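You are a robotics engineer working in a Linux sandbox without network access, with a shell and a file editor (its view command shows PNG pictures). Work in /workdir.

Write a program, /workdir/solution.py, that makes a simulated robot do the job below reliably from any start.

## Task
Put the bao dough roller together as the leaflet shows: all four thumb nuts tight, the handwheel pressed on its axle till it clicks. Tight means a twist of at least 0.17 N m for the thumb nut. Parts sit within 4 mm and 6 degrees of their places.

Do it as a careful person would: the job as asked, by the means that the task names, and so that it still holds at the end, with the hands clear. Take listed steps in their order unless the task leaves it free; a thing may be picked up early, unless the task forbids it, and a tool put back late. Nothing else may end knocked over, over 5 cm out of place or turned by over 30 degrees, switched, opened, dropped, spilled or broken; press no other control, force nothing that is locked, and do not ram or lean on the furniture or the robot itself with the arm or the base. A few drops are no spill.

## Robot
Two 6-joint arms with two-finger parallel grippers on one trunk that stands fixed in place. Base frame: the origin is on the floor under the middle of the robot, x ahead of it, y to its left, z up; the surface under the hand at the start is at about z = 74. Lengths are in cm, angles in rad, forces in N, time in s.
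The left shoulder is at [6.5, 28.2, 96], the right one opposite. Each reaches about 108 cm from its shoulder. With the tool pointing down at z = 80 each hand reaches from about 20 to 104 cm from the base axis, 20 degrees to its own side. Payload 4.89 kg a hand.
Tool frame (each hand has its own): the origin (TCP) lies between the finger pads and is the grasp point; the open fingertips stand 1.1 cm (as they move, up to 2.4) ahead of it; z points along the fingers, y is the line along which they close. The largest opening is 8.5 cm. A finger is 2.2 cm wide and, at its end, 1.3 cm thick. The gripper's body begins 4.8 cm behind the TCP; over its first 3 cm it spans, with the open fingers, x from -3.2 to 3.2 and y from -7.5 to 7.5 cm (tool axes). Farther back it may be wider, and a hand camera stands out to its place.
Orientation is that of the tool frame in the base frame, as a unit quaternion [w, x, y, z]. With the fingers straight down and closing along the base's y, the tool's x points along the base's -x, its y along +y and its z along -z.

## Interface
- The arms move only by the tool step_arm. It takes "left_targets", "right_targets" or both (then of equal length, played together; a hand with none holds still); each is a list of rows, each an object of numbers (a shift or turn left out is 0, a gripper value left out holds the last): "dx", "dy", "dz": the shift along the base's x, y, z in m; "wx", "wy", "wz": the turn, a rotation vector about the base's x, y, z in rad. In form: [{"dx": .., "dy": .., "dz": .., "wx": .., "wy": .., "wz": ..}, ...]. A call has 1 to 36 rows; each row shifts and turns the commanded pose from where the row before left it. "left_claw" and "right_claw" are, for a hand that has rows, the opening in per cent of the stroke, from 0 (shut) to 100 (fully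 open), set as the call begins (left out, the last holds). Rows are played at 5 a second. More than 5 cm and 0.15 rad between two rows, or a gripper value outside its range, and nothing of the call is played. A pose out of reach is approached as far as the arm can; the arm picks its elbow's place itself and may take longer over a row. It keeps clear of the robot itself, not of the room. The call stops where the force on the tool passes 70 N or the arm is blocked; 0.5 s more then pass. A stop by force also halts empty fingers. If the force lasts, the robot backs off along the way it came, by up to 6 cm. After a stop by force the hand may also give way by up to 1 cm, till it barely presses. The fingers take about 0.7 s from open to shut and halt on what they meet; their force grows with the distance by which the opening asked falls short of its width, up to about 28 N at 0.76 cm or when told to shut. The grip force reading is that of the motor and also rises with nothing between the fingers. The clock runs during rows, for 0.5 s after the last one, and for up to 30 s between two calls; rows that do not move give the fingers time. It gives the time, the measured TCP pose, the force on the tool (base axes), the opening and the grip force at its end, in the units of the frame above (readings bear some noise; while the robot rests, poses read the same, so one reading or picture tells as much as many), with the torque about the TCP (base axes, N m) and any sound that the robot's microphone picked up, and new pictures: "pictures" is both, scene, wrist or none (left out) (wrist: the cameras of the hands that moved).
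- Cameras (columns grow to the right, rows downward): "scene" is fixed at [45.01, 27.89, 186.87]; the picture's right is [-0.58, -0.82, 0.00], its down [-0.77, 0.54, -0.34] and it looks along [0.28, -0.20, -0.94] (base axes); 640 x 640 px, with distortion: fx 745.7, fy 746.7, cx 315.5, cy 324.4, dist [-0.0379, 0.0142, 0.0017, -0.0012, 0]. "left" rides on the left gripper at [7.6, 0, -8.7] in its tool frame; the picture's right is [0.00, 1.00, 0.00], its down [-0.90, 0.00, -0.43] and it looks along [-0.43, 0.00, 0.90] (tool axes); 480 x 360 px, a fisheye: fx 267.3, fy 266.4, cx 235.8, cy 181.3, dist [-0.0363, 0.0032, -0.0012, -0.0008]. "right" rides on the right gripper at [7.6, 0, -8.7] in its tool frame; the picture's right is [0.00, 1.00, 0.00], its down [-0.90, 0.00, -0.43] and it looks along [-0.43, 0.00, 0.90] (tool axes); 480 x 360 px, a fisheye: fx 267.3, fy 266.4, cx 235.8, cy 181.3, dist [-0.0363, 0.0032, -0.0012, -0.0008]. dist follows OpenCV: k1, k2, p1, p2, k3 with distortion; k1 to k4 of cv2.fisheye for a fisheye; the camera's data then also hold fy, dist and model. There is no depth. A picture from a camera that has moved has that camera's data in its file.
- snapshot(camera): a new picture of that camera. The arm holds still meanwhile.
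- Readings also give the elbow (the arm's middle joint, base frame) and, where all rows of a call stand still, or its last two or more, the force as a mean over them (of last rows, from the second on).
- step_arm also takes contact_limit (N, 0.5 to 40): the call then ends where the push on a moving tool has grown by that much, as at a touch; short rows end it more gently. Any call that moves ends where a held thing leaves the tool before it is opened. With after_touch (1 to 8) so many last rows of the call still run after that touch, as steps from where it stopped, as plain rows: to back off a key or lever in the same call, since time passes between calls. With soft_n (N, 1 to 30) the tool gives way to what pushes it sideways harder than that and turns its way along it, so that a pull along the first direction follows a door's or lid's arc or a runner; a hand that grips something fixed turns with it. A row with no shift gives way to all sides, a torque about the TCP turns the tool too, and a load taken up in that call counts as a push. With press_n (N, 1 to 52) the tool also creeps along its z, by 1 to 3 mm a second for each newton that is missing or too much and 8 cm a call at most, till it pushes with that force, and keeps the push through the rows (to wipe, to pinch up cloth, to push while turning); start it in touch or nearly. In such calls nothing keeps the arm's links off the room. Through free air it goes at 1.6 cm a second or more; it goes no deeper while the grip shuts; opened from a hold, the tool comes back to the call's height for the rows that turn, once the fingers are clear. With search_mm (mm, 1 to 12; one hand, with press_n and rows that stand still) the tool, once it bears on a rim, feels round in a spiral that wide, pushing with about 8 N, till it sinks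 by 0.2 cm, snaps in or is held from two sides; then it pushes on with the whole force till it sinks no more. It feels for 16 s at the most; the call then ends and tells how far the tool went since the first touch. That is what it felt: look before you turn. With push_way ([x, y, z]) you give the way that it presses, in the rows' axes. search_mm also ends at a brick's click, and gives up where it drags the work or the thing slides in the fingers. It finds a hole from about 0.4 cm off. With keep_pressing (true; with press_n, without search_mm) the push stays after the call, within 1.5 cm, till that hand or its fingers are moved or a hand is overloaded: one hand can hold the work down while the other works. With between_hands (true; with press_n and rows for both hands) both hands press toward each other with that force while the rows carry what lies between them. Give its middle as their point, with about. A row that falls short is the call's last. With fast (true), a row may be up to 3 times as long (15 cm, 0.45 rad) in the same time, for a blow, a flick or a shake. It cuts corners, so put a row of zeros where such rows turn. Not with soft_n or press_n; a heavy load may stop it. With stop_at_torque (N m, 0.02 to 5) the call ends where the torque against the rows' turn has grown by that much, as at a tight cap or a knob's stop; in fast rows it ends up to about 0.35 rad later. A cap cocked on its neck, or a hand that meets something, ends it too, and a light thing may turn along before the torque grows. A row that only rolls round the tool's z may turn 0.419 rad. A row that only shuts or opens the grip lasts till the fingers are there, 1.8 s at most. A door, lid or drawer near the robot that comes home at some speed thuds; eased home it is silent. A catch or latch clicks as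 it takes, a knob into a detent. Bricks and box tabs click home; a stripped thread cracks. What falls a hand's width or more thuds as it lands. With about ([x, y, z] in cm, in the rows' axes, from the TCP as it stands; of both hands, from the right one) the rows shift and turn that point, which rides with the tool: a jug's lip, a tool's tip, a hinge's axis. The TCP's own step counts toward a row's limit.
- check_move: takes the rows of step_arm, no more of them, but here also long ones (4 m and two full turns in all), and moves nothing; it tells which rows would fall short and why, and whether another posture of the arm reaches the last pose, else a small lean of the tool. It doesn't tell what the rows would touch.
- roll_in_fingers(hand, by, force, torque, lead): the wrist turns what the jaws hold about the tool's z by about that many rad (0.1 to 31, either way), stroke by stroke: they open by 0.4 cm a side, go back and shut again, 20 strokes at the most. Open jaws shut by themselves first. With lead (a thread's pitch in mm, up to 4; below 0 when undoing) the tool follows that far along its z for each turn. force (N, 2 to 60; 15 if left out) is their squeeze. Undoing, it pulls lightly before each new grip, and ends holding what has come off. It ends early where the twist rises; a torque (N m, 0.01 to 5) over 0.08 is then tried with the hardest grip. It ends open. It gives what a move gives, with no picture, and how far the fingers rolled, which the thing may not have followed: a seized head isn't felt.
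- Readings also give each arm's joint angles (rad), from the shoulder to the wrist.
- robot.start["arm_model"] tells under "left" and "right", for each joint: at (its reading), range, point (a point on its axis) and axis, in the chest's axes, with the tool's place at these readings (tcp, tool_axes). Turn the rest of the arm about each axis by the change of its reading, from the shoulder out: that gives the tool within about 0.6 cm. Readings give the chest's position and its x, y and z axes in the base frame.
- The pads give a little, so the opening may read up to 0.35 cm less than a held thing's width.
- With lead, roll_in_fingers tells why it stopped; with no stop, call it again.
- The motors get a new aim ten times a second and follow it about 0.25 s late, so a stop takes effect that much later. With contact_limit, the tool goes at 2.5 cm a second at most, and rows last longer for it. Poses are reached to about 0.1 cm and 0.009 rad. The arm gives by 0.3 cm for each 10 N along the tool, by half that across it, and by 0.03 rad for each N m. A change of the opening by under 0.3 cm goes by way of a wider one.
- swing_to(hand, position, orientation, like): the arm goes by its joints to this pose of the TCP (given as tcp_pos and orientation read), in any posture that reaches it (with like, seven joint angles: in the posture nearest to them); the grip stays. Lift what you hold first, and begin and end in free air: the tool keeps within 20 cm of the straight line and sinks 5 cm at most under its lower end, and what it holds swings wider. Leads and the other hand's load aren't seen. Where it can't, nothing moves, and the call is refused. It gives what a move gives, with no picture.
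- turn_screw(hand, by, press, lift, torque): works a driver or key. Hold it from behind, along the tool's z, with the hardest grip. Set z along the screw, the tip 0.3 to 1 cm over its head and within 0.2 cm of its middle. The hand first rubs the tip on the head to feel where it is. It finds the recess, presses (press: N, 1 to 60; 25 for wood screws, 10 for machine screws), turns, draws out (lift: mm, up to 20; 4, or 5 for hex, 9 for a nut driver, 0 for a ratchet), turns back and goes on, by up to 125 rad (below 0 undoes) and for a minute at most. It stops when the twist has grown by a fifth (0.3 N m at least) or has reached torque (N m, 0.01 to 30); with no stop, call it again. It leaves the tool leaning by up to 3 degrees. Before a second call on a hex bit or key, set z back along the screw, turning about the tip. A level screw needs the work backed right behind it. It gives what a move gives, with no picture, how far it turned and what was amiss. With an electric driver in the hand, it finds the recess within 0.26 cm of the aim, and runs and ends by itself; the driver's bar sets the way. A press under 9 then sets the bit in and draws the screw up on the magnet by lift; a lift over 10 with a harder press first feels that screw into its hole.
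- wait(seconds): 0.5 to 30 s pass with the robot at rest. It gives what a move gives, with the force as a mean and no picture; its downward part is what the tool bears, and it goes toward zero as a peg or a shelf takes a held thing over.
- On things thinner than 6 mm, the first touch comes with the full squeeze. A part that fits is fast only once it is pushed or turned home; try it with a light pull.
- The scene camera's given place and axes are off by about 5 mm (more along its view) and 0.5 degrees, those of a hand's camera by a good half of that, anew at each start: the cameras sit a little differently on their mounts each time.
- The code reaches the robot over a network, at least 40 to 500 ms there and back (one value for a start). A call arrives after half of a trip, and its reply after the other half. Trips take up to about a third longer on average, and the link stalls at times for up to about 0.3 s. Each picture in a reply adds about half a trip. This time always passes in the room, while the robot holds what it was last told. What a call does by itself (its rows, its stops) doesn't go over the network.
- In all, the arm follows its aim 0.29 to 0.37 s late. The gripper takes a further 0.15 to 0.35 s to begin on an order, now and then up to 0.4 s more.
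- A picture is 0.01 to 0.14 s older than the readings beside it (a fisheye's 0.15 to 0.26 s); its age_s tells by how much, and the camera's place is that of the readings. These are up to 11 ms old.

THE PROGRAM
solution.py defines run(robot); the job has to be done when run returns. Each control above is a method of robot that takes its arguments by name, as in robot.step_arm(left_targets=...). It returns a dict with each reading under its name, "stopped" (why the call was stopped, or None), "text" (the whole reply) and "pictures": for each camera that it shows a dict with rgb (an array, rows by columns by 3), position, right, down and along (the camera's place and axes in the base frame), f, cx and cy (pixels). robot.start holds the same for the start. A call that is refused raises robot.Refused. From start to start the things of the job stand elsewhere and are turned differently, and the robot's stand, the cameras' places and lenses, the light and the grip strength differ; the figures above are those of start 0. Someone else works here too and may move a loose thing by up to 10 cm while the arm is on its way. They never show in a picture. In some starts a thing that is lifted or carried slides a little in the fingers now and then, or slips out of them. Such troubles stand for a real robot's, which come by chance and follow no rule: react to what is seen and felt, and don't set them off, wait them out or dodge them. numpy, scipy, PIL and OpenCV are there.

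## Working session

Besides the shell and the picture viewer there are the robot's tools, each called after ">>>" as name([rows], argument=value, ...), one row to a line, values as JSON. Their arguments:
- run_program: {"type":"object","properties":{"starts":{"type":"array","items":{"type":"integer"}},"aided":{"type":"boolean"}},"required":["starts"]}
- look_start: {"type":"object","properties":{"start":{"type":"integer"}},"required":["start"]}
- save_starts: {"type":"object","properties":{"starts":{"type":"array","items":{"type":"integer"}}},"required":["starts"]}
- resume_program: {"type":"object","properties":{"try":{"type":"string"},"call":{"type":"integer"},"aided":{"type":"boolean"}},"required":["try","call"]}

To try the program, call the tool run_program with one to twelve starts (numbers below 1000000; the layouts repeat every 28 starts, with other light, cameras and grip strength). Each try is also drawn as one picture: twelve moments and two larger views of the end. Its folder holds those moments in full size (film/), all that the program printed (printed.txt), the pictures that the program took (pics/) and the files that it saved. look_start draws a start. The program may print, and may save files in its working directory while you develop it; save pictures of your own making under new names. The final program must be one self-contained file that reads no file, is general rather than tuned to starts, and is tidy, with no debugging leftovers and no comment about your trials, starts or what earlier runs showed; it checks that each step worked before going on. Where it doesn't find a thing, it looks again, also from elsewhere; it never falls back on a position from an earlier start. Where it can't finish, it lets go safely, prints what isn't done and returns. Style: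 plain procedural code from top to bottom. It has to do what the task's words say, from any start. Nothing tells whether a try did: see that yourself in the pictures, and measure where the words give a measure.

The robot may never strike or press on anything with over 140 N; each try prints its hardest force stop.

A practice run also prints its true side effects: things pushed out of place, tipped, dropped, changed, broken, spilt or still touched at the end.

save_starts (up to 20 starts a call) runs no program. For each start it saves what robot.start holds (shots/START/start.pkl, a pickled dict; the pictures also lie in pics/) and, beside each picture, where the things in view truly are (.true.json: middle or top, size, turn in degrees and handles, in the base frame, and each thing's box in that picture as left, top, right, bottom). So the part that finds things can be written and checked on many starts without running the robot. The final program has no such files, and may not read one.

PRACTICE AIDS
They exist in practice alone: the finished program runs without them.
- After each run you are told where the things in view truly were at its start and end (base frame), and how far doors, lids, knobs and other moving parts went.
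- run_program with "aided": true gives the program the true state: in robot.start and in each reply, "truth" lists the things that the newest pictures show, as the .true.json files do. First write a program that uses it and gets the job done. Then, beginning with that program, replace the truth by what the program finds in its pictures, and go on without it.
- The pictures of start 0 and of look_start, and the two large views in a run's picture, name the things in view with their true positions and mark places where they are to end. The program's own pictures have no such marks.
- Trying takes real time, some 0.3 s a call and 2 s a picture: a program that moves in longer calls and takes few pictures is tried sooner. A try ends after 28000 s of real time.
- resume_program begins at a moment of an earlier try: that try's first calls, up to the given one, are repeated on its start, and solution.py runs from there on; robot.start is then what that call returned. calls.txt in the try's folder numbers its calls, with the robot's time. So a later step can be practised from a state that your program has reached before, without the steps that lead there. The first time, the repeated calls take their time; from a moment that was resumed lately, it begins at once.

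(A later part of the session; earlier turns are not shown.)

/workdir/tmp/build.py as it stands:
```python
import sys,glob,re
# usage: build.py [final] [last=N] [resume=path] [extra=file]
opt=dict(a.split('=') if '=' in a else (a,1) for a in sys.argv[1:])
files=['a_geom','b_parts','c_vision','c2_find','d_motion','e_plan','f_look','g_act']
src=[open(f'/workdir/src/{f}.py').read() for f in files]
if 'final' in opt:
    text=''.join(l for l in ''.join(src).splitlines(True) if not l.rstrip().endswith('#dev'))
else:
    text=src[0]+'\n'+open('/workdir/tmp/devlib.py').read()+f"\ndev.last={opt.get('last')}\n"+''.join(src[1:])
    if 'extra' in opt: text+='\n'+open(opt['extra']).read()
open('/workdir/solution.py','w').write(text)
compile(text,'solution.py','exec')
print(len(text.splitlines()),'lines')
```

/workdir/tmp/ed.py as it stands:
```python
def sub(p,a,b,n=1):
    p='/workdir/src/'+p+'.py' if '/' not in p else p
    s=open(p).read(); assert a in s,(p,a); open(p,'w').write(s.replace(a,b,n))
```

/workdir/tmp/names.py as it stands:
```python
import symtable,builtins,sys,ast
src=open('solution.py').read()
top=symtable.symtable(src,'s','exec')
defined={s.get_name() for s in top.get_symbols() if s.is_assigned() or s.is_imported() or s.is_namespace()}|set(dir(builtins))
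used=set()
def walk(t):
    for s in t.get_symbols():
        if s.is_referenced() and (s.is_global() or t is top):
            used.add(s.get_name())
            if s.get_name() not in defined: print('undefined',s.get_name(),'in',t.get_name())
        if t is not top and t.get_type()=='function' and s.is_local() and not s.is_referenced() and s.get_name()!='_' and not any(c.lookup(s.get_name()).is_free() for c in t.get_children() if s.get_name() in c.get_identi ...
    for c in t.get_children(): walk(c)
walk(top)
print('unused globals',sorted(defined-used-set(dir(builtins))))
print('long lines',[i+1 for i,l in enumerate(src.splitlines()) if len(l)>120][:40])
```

>>> run_program(starts=[84,85,89,99,102,103,107,110], aided=true)

```text
start 84: the program ran to its end; ended at 2694 s after 632 calls; force stops 0; side effects: none; picture: runs/034_start84/film.png
truly, at the start (base frame, cm): brass block middle [65.8, 44.2, 75.3], turned 128.0 degrees; brass block middle [77.6, 19.1, 75.3], turned -84.0 degrees; white block middle [65.4, 20.6, 76.0], turned 90.0 degrees; white block middle [82.6, 29.6, 76.0], turned -131.0 degrees; black block middle [66.9, 27.2, 75.2], turned -143.0 degrees; black block middle [70.0, 35.2, 75.2], turned -110.0 degrees; wooden roller middle [67.2, -30.1, 76.3], turned 19.0 degrees; steel roller middle [73.8, -29.0, 76.3], turned 19.0 degrees; finger guard middle [84.4, -25.5, 75.0], turned 88.0 degrees; feed shelf middle [94.3, 27.4, 75.0], turned 116.0 degrees; dough tray middle [93.7, 5.2, 75.1], turned -82.0 degrees; thumb nut middle [73.9, 13.8, 74.7], turned -1.0 degrees; thumb nut middle [89.5, -8.2, 74.7], turned -56.0 degrees; thumb nut middle [64.4, -12.4, 74.7], turned 0.0 degrees; thumb nut middle [94.3, -9.8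, 74.7], turned 175.0 degrees; handwheel middle [96.3, -36.5, 76.1], turned 164.0 degrees
truly, at the end (base frame, cm): brass block middle [74.5, -5.1, 76.1], turned 90.0 degrees; brass block middle [74.5, 9.1, 76.1], turned -90.0 degrees; white block middle [74.5, 9.1, 79.4], turned 90.0 degrees; white block middle [74.5, -5.0, 79.4], turned -90.0 degrees; black block middle [74.6, 9.0, 82.6], turned -89.0 degrees; black block middle [74.5, -5.0, 82.6], turned -90.0 degrees; wooden roller middle [74.5, 2.1, 77.4], turned 0.0 degrees; steel roller middle [74.5, 0.9, 81.4], turned -180.0 degrees; finger guard middle [74.5, 1.9, 84.8], turned -90.0 degrees; feed shelf middle [67.4, 2.0, 79.6], turned 90.0 degrees; dough tray middle [82.0, 2.1, 75.9], turned -91.0 degrees; thumb nut middle [72.1, 9.0, 84.9], turned 11.0 degrees; thumb nut middle [76.9, 9.0, 84.9], turned 31.0 degrees; thumb nut middle [72.1, -5.0, 84.9], turned -26.0 degrees; thumb nut middle [76.9, -5.0, 84.9], turned -127.0 degrees; handwheel middle [74.6, -9.2, 81.4], turned 1.0 degrees
test drop
test drop
test drop
test drop
test drop
The roller is put together.

start 85: the program ran to its end; ended at 1839 s after 429 calls; force stops 0; side effects: none; picture: runs/034_start85/film.png
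truly, at the start (base frame, cm): brass block middle [62.7, 22.8, 75.3], turned 76.0 degrees; brass block middle [70.8, 20.9, 75.3], turned 174.0 degrees; white block middle [59.2, -1.5, 76.0], turned 155.0 degrees; white block middle [72.8, 46.0, 76.0], turned 173.0 degrees; black block middle [71.0, 36.8, 75.2], turned 140.0 degrees; black block middle [96.7, 41.4, 75.2], turned 96.0 degrees; wooden roller middle [66.5, -22.8, 76.3], turned -8.0 degrees; steel roller middle [72.9, -24.8, 76.3], turned -7.0 degrees; finger guard middle [85.6, -23.6, 75.0], turned 73.0 degrees; feed shelf middle [87.3, 25.8, 75.0], turned -92.0 degrees; dough tray middle [92.0, 12.4, 75.1], turned 96.0 degrees; thumb nut middle [85.1, -10.8, 74.7], turned -108.0 degrees; thumb nut middle [88.3, -6.0, 74.7], turned 114.0 degrees; thumb nut middle [67.4, -8.0, 74.7], turned 92.0 degrees; thumb nut middle [62.2, -9.5, 74.7], turned 133.0 degrees; handwheel middle [105.3, -22.8, 76.1], turned 58.0 degrees
truly, at the end (base frame, cm): brass block middle [74.5, 0.0, 76.1], turned 90.0 degrees; brass block middle [74.5, 14.0, 76.1], turned 90.0 degrees; white block middle [17.0, -9.5, 5.4], turned -176.0 degrees; white block middle [74.4, 14.0, 79.4], turned 91.0 degrees; black block middle [71.0, 36.8, 75.2], turned 140.0 degrees; black block middle [96.7, 41.4, 75.2], turned 96.0 degrees; wooden roller middle [74.5, 7.1, 77.4], turned 0.0 degrees; steel roller middle [72.9, -24.8, 76.3], turned -7.0 degrees; finger guard middle [85.6, -23.6, 75.0], turned 73.0 degrees; feed shelf middle [67.3, 7.0, 79.6], turned 90.0 degrees; dough tray middle [82.1, 7.0, 75.9], turned 90.0 degrees; thumb nut middle [85.1, -10.8, 74.7], turned -108.0 degrees; thumb nut middle [88.3, -6.0, 74.7], turned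 114.0 degrees; thumb nut middle [67.4, -8.0, 74.7], turned 92.0 degrees; thumb nut middle [62.2, -9.5, 74.7], turned 133.0 degrees; handwheel middle [105.3, -22.8, 76.1], turned 58.0 degrees
test drop
test drop
test drop
no white block is to be seen
no white block is to be seen
no white block is to be seen
no white block is to be seen
no white block is to be seen
no white block is to be seen
no white block is to be seen
Not fitted: white block, steel roller, black block, black block, finger guard, thumb nut, thumb nut, thumb nut, thumb nut, handwheel

start 89: the program ran to its end; ended at 3367 s after 754 calls; force stops 0; side effects: none; picture: runs/034_start89/film.png
truly, at the start (base frame, cm): brass block middle [66.5, 30.3, 75.3], turned 17.0 degrees; brass block middle [61.1, 37.0, 75.3], turned 1.0 degrees; white block middle [57.5, 11.4, 76.0], turned -141.0 degrees; white block middle [82.0, 20.0, 76.0], turned 128.0 degrees; black block middle [68.7, 14.7, 75.2], turned 6.0 degrees; black block middle [73.7, 34.9, 75.2], turned 41.0 degrees; wooden roller middle [64.0, -23.4, 76.3], turned 10.0 degrees; steel roller middle [70.7, -23.4, 76.3], turned 10.0 degrees; finger guard middle [79.4, -24.5, 75.0], turned -91.0 degrees; feed shelf middle [92.7, 26.7, 75.0], turned -60.0 degrees; dough tray middle [95.4, 0.3, 75.1], turned -1.0 degrees; thumb nut middle [73.1, 21.0, 74.7], turned 107.0 degrees; thumb nut middle [94.7, -7.8, 74.7], turned -128.0 degrees; thumb nut middle [88.1, -16.6, 74.7], turned 117.0 degrees; thumb nut middle [99.4, -8.1, 74.7], turned -175.0 degrees; handwheel middle [90.5, -33.4, 76.1], turned -12.0 degrees
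truly, at the end (base frame, cm): brass block middle [74.5, 9.0, 76.1], turned 90.0 degrees; brass block middle [74.5, -5.1, 76.1], turned 90.0 degrees; white block middle [74.4, -5.1, 79.4], turned -90.0 degrees; white block middle [74.5, 8.9, 79.4], turned 90.0 degrees; black block middle [74.4, 8.9, 82.6], turned 90.0 degrees; black block middle [74.5, -5.0, 82.6], turned 90.0 degrees; wooden roller middle [74.4, 1.9, 77.4], turned 180.0 degrees; steel roller middle [74.5, 0.9, 81.4], turned -180.0 degrees; finger guard middle [74.5, 1.9, 84.8], turned 89.0 degrees; feed shelf middle [67.3, 2.1, 79.6], turned -90.0 degrees; dough tray middle [82.1, 2.1, 75.9], turned 91.0 degrees; thumb nut middle [72.1, 9.0, 84.9], turned 78.0 degrees; thumb nut middle [76.9, 9.0, 84.9], turned -72.0 degrees; thumb nut middle [76.9, -5.0, 84.9], turned 86.0 degrees; thumb nut middle [72.1, -5.0, 84.9], turned -125.0 degrees; handwheel middle [74.5, -9.3, 81.4], turned 178.0 degrees
test drop
test drop
test drop
test drop
the right hand was stopped: stopped in row 7 (right hand): the held thing left the tool; the commanded pose is now the measured one
the thumb nut is not where it should be
test drop
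test drop
The roller is put together.

start 99: the program ran to its end; ended at 2849 s after 650 calls; force stops 0; side effects: none; picture: runs/034_start99/film.png
truly, at the start (base frame, cm): brass block middle [59.8, 11.3, 75.3], turned -17.0 degrees; brass block middle [84.9, 38.3, 75.3], turned 65.0 degrees; white block middle [72.1, 19.8, 76.0], turned 17.0 degrees; white block middle [74.3, 36.0, 76.0], turned 160.0 degrees; black block middle [62.2, 35.5, 75.2], turned -68.0 degrees; black block middle [66.8, 20.0, 75.2], turned -16.0 degrees; wooden roller middle [61.9, -23.9, 76.3], turned -10.0 degrees; steel roller middle [68.2, -26.2, 76.3], turned -10.0 degrees; finger guard middle [79.5, -18.5, 75.0], turned 104.0 degrees; feed shelf middle [95.5, 28.3, 75.0], turned -166.0 degrees; dough tray middle [93.9, 6.0, 75.1], turned 88.0 degrees; thumb nut middle [90.5, -17.4, 74.7], turned 109.0 degrees; thumb nut middle [70.7, -13.0, 74.7], turned -168.0 degrees; thumb nut middle [96.3, -6.9, 74.7], turned 106.0 degrees; thumb nut middle [87.6, -23.2, 74.7], turned -151.0 degrees; handwheel middle [81.4, -36.2, 76.1], turned 9.0 degrees
truly, at the end (base frame, cm): brass block middle [74.5, 9.0, 76.1], turned -90.0 degrees; brass block middle [74.5, -5.1, 76.1], turned 90.0 degrees; white block middle [74.6, 9.0, 79.4], turned 90.0 degrees; white block middle [74.6, -5.0, 79.4], turned 90.0 degrees; black block middle [74.5, -5.0, 82.6], turned -90.0 degrees; black block middle [74.6, 9.0, 82.6], turned -90.0 degrees; wooden roller middle [74.5, 1.9, 77.4], turned 0.0 degrees; steel roller middle [74.6, 0.9, 81.4], turned 180.0 degrees; finger guard middle [74.6, 2.1, 84.8], turned -90.0 degrees; feed shelf middle [67.4, 2.0, 79.6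], turned -90.0 degrees; dough tray middle [82.0, 1.9, 75.9], turned -90.0 degrees; thumb nut middle [72.1, -5.0, 84.9], turned 111.0 degrees; thumb nut middle [72.1, 9.0, 84.9], turned 154.0 degrees; thumb nut middle [76.9, 9.0, 84.9], turned 67.0 degrees; thumb nut middle [76.9, -5.0, 84.9], turned 178.0 degrees; handwheel middle [74.6, -9.2, 81.4], turned 179.0 degrees
test drop
test drop
test drop
test drop
test drop
test drop
the thumb nut is not where it should be
The roller is put together.

start 102: the program ran to its end; ended at 3077 s after 733 calls; force stops 0; side effects: none; picture: runs/034_start102/film.png
truly, at the start (base frame, cm): brass block middle [68.5, 21.7, 75.3], turned 87.0 degrees; brass block middle [77.4, 22.6, 75.3], turned -147.0 degrees; white block middle [60.6, 22.7, 76.0], turned -142.0 degrees; white block middle [86.8, 43.9, 76.0], turned 109.0 degrees; black block middle [71.2, 35.6, 75.2], turned -12.0 degrees; black block middle [78.6, 33.4, 75.2], turned -115.0 degrees; wooden roller middle [61.2, -20.7, 76.3], turned -2.0 degrees; steel roller middle [67.8, -22.1, 76.3], turned -2.0 degrees; finger guard middle [78.9, -15.9, 75.0], turned -113.0 degrees; feed shelf middle [92.2, 28.5, 75.0], turned 28.0 degrees; dough tray middle [97.3, 7.0, 75.1], turned -91.0 degrees; thumb nut middle [89.9, 4.6, 74.7], turned 60.0 degrees; thumb nut middle [87.4, -28.1, 74.7], turned -169.0 degrees; thumb nut middle [61.8, -2.8, 74.7], turned 162.0 degrees; thumb nut middle [91.8, -15.4, 74.7], turned -143.0 degrees; handwheel middle [92.1, -7.4, 76.1], turned 66.0 degrees
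truly, at the end (base frame, cm): brass block middle [74.5, 0.0, 76.1], turned 90.0 degrees; brass block middle [74.5, 14.0, 76.1], turned -90.0 degrees; white block middle [74.5, 14.1, 79.4], turned -90.0 degrees; white block middle [74.6, 0.0, 79.4], turned 90.0 degrees; black block middle [74.4, 0.0, 82.6], turned -90.0 degrees; black block middle [74.5, 14.1, 82.6], turned -90.0 degrees; wooden roller middle [74.5, 7.1, 77.4], turned 180.0 degrees; steel roller middle [74.5, 6.0, 81.4], turned 0.0 degrees; finger guard middle [74.5, 7.0, 84.8], turned 90.0 degrees; feed shelf middle [67.3, 7.0, 79.6], turned -90.0 degrees; dough tray middle [82.0, 7.0, 75.9], turned -90.0 degrees; thumb nut middle [76.9, 14.0, 84.9], turned 6.0 degrees; thumb nut middle [76.9, 0.0, 84.9], turned 177.0 degrees; thumb nut middle [72.1, 14.0, 84.9], turned 130.0 degrees; thumb nut middle [72.1, 0.0, 84.9], turned -144.0 degrees; handwheel middle [74.5, -4.2, 81.4], turned 180.0 degrees
the dough tray is not where it should be
test drop
test drop
test drop
test drop
test drop
test drop
test drop
The roller is put together.

start 103: the program ran to its end; ended at 2333 s after 579 calls; force stops 0; side effects: none; picture: runs/034_start103/film.png
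truly, at the start (base frame, cm): brass block middle [64.4, 8.9, 75.3], turned 149.0 degrees; brass block middle [73.2, 31.2, 75.3], turned 111.0 degrees; white block middle [64.1, 18.5, 76.0], turned -64.0 degrees; white block middle [82.9, 44.9, 76.0], turned -29.0 degrees; black block middle [86.4, 24.4, 75.2], turned 141.0 degrees; black block middle [63.6, 29.6, 75.2], turned 121.0 degrees; wooden roller middle [70.0, -15.3, 76.3], turned -24.0 degrees; steel roller middle [75.6, -19.1, 76.3], turned -24.0 degrees; finger guard middle [96.0, -34.9, 75.0], turned 37.0 degrees; feed shelf middle [91.2, 35.8, 75.0], turned -90.0 degrees; dough tray middle [97.4, 21.8, 75.1], turned 14.0 degrees; thumb nut middle [90.7, -8.5, 74.7], turned 20.0 degrees; thumb nut middle [74.2, 23.6, 74.7], turned -27.0 degrees; thumb nut middle [93.8, -19.0, 74.7], turned 15.0 degrees; thumb nut middle [77.8, -34.7, 74.7], turned -166.0 degrees; handwheel middle [102.2, -17.6, 76.1], turned 89.0 degrees
truly, at the end (base frame, cm): brass block middle [79.4, 14.1, 76.1], turned 90.0 degrees; brass block middle [79.5, 0.0, 76.1], turned 90.0 degrees; white block middle [79.5, 14.0, 79.4], turned -90.0 degrees; white block middle [79.5, 0.0, 79.4], turned -90.0 degrees; black block middle [79.5, 14.1, 82.6], turned 90.0 degrees; black block middle [79.4, 0.1, 82.6], turned 90.0 degrees; wooden roller middle [79.5, 7.1, 77.4], turned -180.0 degrees; steel roller middle [79.5, 5.9, 81.4], turned 0.0 degrees; finger guard middle [79.5, 7.0, 84.8], turned 90.0 degrees; feed shelf middle [72.3, 7.0, 79.6], turned -90.0 degrees; dough tray middle [87.0, 7.0, 75.9], turned -90.0 degrees; thumb nut middle [81.9, 14.0, 84.9], turned 3.0 degrees; thumb nut middle [77.1, 14.0, 84.9], turned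 -62.0 degrees; thumb nut middle [77.1, 0.0, 84.9], turned -6.0 degrees; thumb nut middle [81.9, 0.0, 84.9], turned 176.0 degrees; handwheel middle [79.5, -4.3, 81.4], turned 179.0 degrees
test drop
test drop
test drop
test drop
The roller is put together.

start 107: the program ran to its end; ended at 3412 s after 749 calls; force stops 0; side effects: none; picture: runs/034_start107/film.png
truly, at the start (base frame, cm): brass block middle [69.2, 9.7, 75.3], turned -31.0 degrees; brass block middle [79.3, -21.5, 75.3], turned -125.0 degrees; white block middle [71.0, 26.1, 76.0], turned 25.0 degrees; white block middle [60.7, 31.8, 76.0], turned 64.0 degrees; black block middle [59.9, 3.2, 75.2], turned 159.0 degrees; black block middle [75.7, 32.5, 75.2], turned 100.0 degrees; wooden roller middle [66.8, -36.2, 76.3], turned -12.0 degrees; steel roller middle [73.0, -38.8, 76.3], turned -12.0 degrees; finger guard middle [107.0, -38.8, 75.0], turned -55.0 degrees; feed shelf middle [83.9, 18.5, 75.0], turned 93.0 degrees; dough tray middle [96.1, 1.5, 75.1], turned 110.0 degrees; thumb nut middle [58.2, -10.3, 74.7], turned -129.0 degrees; thumb nut middle [86.0, -34.9, 74.7], turned -74.0 degrees; thumb nut middle [95.9, -32.3, 74.7], turned 42.0 degrees; thumb nut middle [92.8, -16.4, 74.7], turned 105.0 degrees; handwheel middle [91.8, -50.7, 76.1], turned -50.0 degrees
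truly, at the end (base frame, cm): brass block middle [74.5, -1.0, 76.1], turned -90.0 degrees; brass block middle [74.5, -15.0, 76.1], turned -90.0 degrees; white block middle [74.5, -1.0, 79.4], turned 90.0 degrees; white block middle [74.6, -15.1, 79.4], turned 90.0 degrees; black block middle [74.5, -1.0, 82.6], turned 90.0 degrees; black block middle [74.4, -15.0, 82.6], turned 89.0 degrees; wooden roller middle [74.5, -8.1, 77.4], turned 0.0 degrees; steel roller middle [74.5, -9.1, 81.4], turned 0.0 degrees; finger guard middle [74.5, -7.9, 84.8], turned 90.0 degrees; feed shelf middle [67.3, -8.1, 79.6], turned 90.0 degrees; dough tray middle [82.1, -8.1, 75.9], turned 90.0 degrees; thumb nut middle [72.1, -1.0, 84.9], turned -140.0 degrees; thumb nut middle [72.1, -15.0, 84.9], turned -104.0 degrees; thumb nut middle [76.9, -15.0, 84.9], turned 116.0 degrees; thumb nut middle [76.9, -1.0, 84.9], turned 38.0 degrees; handwheel middle [74.5, -19.3, 81.4], turned -180.0 degrees
the right hand was stopped: stopped in row 6 (right hand): the held thing left the tool; the commanded pose is now the measured one
test drop
test drop
the black block is not where it should be
test drop
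the left hand was stopped: stopped in row 14 (left hand): the held thing left the tool; the commanded pose is now the measured one
test drop
the right hand was stopped: out of reach
test drop
The roller is put together.

start 110: the program ran to its end; ended at 2520 s after 593 calls; force stops 0; side effects: none; picture: runs/034_start110/film.png
truly, at the start (base frame, cm): brass block middle [69.4, 26.0, 75.3], turned 106.0 degrees; brass block middle [68.2, 11.4, 75.3], turned -115.0 degrees; white block middle [90.0, 15.2, 76.0], turned -80.0 degrees; white block middle [79.0, 23.2, 76.0], turned -79.0 degrees; black block middle [75.3, 14.7, 75.2], turned 174.0 degrees; black block middle [99.0, 12.5, 75.2], turned 160.0 degrees; wooden roller middle [67.4, -22.9, 76.3], turned -3.0 degrees; steel roller middle [74.0, -24.4, 76.3], turned -3.0 degrees; finger guard middle [85.5, -29.3, 75.0], turned -85.0 degrees; feed shelf middle [78.1, 35.7, 75.0], turned 144.0 degrees; dough tray middle [99.2, -2.3, 75.1], turned -30.0 degrees; thumb nut middle [85.2, -14.9, 74.7], turned 54.0 degrees; thumb nut middle [99.8, -17.6, 74.7], turned -6.0 degrees; thumb nut middle [80.4, -15.4, 74.7], turned -111.0 degrees; thumb nut middle [94.1, -38.2, 74.7], turned -122.0 degrees; handwheel middle [95.0, -49.2, 76.1], turned 104.0 degrees
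truly, at the end (base frame, cm): brass block middle [79.6, -10.0, 76.1], turned -89.0 degrees; brass block middle [79.5, 4.1, 76.1], turned -90.0 degrees; white block middle [79.4, 4.0, 79.4], turned -90.0 degrees; white block middle [79.5, -10.0, 79.4], turned 90.0 degrees; black block middle [79.4, 4.0, 82.6], turned 90.0 degrees; black block middle [79.4, -10.0, 82.6], turned 90.0 degrees; wooden roller middle [79.5, -3.0, 77.4], turned 0.0 degrees; steel roller middle [79.4, -4.1, 81.4], turned 0.0 degrees; finger guard middle [79.4, -3.0, 84.8], turned 90.0 degrees; feed shelf middle [72.3, -3.0, 79.6], turned 90.0 degrees; dough tray middle [87.0, -3.1, 75.9], turned -90.0 degrees; thumb nut middle [81.9, 4.0, 84.9], turned 35.0 degrees; thumb nut middle [77.1, -10.0, 84.9], turned 18.0 degrees; thumb nut middle [77.1, 4.0, 84.9], turned -78.0 degrees; thumb nut middle [81.9, -10.0, 84.9], turned -142.0 degrees; handwheel middle [79.4, -14.2, 81.4], turned 176.0 degrees
test drop
test drop
test drop
test drop
The roller is put together.
```

```bash
cd /workdir; grep -nE "DROPPED|TROUBLE|fallen|righting|STEP|carry" runs/034_start85/log.txt | cut -c1-200 | tail -32; echo; grep -B14 -A12 "out of reach" runs/034_start107/log.txt | cut -c1-330
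```

```text
80:[  617.2 c147] STEP brass block [62.699 22.849 74.   ]
85:[  631.4 c154]     carry 13 heights [ 2. 13. 13. 13. 14.]
90:[  660.1 c166] STEP wooden roller [ 66.627 -22.827  74.5  ]
95:[  680.1 c174]     carry 14 heights [ 3.  3. 13. 13. 12.]
100:[  700.4 c185] STEP white block [59.169 -1.445 74.   ]
105:[  722.4 c193]     carry 12 heights [ 8.  8.  8. 13.]
106:[  726.1 c195] DROPPED white block at [60.564  0.016 82.03 ] 1 12
107:[  726.1 c195] TROUBLE test drop
108:[  775.9 c210]     fallen white block [67.121 10.856 80.26 ] up [-0.028 -0.981  0.192] 0.46 err [ -5.68 -35.14   4.26] tilt 0
109:[  815.3 c219]     fallen white block [ 71.706 -22.664  80.145] up [-0.025  0.328  0.944] 0.26 err [ -1.09 -68.66   4.15] tilt 0
110:[  874.7 c229]     fallen white block [ 71.603 -23.001  80.003] up [ 0.062 -0.372  0.926] 0.26 err [ -1.2 -69.    4. ] tilt 0
111:[  874.7 c229] STEP white block [72.82  46.089 74.   ]
116:[  923.5 c237]     carry 15 heights [ 4.  4.  4.  4. 13.]
121:[  952.8 c249] TROUBLE no white block is to be seen
122:[ 1008.6 c268]     fallen white block [ 71.54  -24.216  80.051] up [ 0.028 -0.297  0.954] 0.28 err [ -2.86 -38.22   0.65] tilt 0
123:[ 1068.0 c278]     fallen white block [ 71.667 -23.911  80.059] up [-0.011  0.267  0.964] 0.28 err [ -2.73 -37.91   0.66] tilt 0
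124:[ 1068.0 c278] TROUBLE no white block is to be seen
125:[ 1156.7 c298]     fallen white block [ 71.317 -22.941  80.857] up [-0.384 -0.324  0.865] 0.25 err [ -3.08 -36.94   1.46] tilt 0
126:[ 1216.0 c308]     fallen white block [ 71.269 -24.152  80.484] up [-0.368  0.381  0.848] 0.24 err [ -3.13 -38.15   1.08] tilt 0
127:[ 1216.0 c308] TROUBLE no white block is to be seen
128:[ 1304.7 c328]     fallen white block [ 71.281 -24.145  80.423] up [ 0.308 -0.38   0.872] 0.28 err [ -3.12 -38.15   1.02] tilt 0
129:[ 1363.9 c338]     fallen white block [ 71.678 -23.589  80.159] up [-0.07   0.276  0.959] 0.28 err [ -2.72 -37.59   0.76] tilt 0
130:[ 1363.9 c338] TROUBLE no white block is to be seen
131:[ 1452.2 c358]     fallen white block [ 71.214 -23.375  80.929] up [-0.362 -0.317  0.877] 0.27 err [ -3.19 -37.38   1.53] tilt 0
132:[ 1511.6 c368]     fallen white block [ 71.5   -23.51   79.665] up [0.024 0.403 0.915] 0.3 err [ -2.9  -37.51   0.27] tilt 0
133:[ 1511.6 c368] TROUBLE no white block is to be seen
134:[ 1599.2 c388]     fallen white block [ 71.621 -22.741  80.065] up [-0.011 -0.365  0.931] 0.28 err [ -2.78 -36.74   0.66] tilt 0
135:[ 1658.4 c398]     fallen white block [ 71.594 -24.758  79.921] up [-0.002 -0.278  0.961] 0.26 err [ -2.81 -38.76   0.52] tilt 0
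136:[ 1658.4 c398] TROUBLE no white block is to be seen
137:[ 1746.3 c418]     fallen white block [ 71.355 -24.445  80.034] up [-0.03   0.344  0.938] 0.26 err [ -3.05 -38.44   0.63] tilt 0
138:[ 1805.5 c428]     fallen white block [ 71.637 -19.61   80.969] up [-0.933 -0.361  0.008] 0.22 err [ -2.76 -33.61   1.57] tilt 0
139:[ 1805.5 c428] TROUBLE no white block is to be seen

[ 1701.8 c460]     stock thumb nut 0.07
[ 1717.1 c463]     fallen finger guard [ 94.858 -27.275  75.623] up [-0.008 -0.114  0.993] 0.79 err [0.03 0.01 0.1 ] tilt 7
[ 1766.4 c466]     fallen finger guard [ 94.838 -27.285  75.615] up [ 0.003 -0.115  0.993] 0.76 err [ 0.   -0.    0.09] tilt 7
[ 1814.2 c469]     fallen thumb nut [ 95.969 -32.349  74.68 ] up [-0. -0.  1.] 0.0 err [ 0.07 -0.05  0.  ] tilt 0
[ 1852.3 c479]     fallen thumb nut [ 70.647 -41.207  76.444] up [-0.002 -0.965  0.262] 0.25 err [-15.35  -6.27   1.71] tilt 0
[ 1915.2 c489]     fallen thumb nut [ 70.366 -42.031  76.641] up [-0.002 -1.    -0.   ] 0.25 err [-15.64  -7.17   1.94] tilt 0
[ 1915.2 c489] STEP finger guard [ 94.847 -27.306  74.927]
[ 1915.2 c489]   plan righting right tilt 0 width 6.6 gap 8.4 drop 0 seat [79.526 14.034 75.044] up [ 0.    -0.131  0.991] cost 0.7
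[ 1952.8 c491]     sight finger guard [ 94.888 -27.307  74.927] off 0.04 support 0.83 err [ 0.04 -0.    0.02] tilt 7
[ 1956.9 c492]     sight finger guard [ 94.897 -27.317  74.927] off 0.013 support 0.55 err [ 0.05 -0.01  0.02] tilt 7
[ 1962.3 c495]     gap 6.59 32.0 [-0.7, -0.2, -0.3]
[ 1965.2 c496]     carry 23 heights [ 3.  4.  5. 12. 12. 13. 13.  5.]
[ 1972.0 c497]     in hand [ 0.035  0.057 -0.451] [-0.005 -0.083  0.003] support 0.7 gap 6.59 err [0.03 0.01 0.02] tilt 12 prior err [0.04 0.01 0.48] tilt 12
[ 1984.6 c503]     STOP [-29.51  62.21  10.32] [0.8, -0.2, 0.5] [0.01, -0.02, -0.01] 8.43 
[ 1984.6 c503] TROUBLE the right hand was stopped: out of reach
[ 2051.6 c523]     fallen finger guard [79.541 14.087 75.025] up [-0.004  0.002  1.   ] 0.72 err [ 0.04 -0.01  0.09] tilt 0
[ 2099.2 c527]     fallen finger guard [79.53  14.096 75.039] up [-0.    -0.001  1.   ] 0.79 err [ 0.03 -0.    0.09] tilt 0
[ 2148.4 c530]     fallen finger guard [79.529 14.081 75.036] up [ 0.005 -0.001  1.   ] 0.77 err [ 0.03 -0.02  0.09] tilt 0
[ 2148.4 c530]     fallen thumb nut [ 95.876 -32.379  74.792] up [ 0.007 -0.008  1.   ] 0.83 err [-0.03 -0.08  0.11] tilt 0
[ 2198.4 c534]     fallen thumb nut [ 95.946 -32.32   74.652] up [0.014 0.026 1.   ] 0.79 err [ 0.05 -0.02 -0.03] tilt 0
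[ 2223.6 c537]     fallen thumb nut [ 95.947 -32.356  74.737] up [-0.001  0.045  0.999] 0.79 err [ 0.05 -0.06  0.05] tilt 0
[ 2223.6 c537] STEP finger guard [79.547 14.068 74.   ]
[ 2223.6 c537]   plan direct left tilt 0 width 1.4 gap 3.2 drop 0.0 seat [74.5   -7.983 83.8  ] up [0. 0. 1.] cost 0.33
[ 2241.1 c540]     sight finger guard [79.537 14.106 74.   ] off 0.04 support 0.85 err [0.04 0.01 0.  ] tilt 0
[ 2245.2 c541]     sight finger guard [79.523 14.104 74.   ] off 0.014 support 0.75 err [0.02 0.   0.  ] tilt 0
[ 2249.9 c544]     gap 1.42 32.2 [-0.2, 1.4, 0.5]
[ 2252.4 c545]     carry 12 heights [ 2. 13. 13. 13.]
```

```bash
cd /workdir/tmp; python3 - <<'E'
from ed import sub
sub('a_geom','from functools import cache\n','''"""Put the bao dough roller together as its leaflet shows.

The hand cameras find the base and the parts by fitting the edges of their shapes to the pictures. Each part is then
taken, by way of a free spot on the table if need be, and felt into its seat. Whatever fails is followed by a new look
round, and a part that has moved or fallen is found, stood up and taken again.
"""
from functools import cache
''')
sub('b_parts',"by its drawing; the true one is measured at each start.","by its drawing; find_base corrects it.")
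E
cd ..; python3 tmp/build.py final; cp solution.py tmp/final_b.py; python3 tmp/names.py | grep -v "unused local"; python3 tmp/build.py
```

```text
1579 lines
unused globals ['ALONG_X', 'ALONG_Y', 'ALONG_Z', 'run']
long lines []
1685 lines
```

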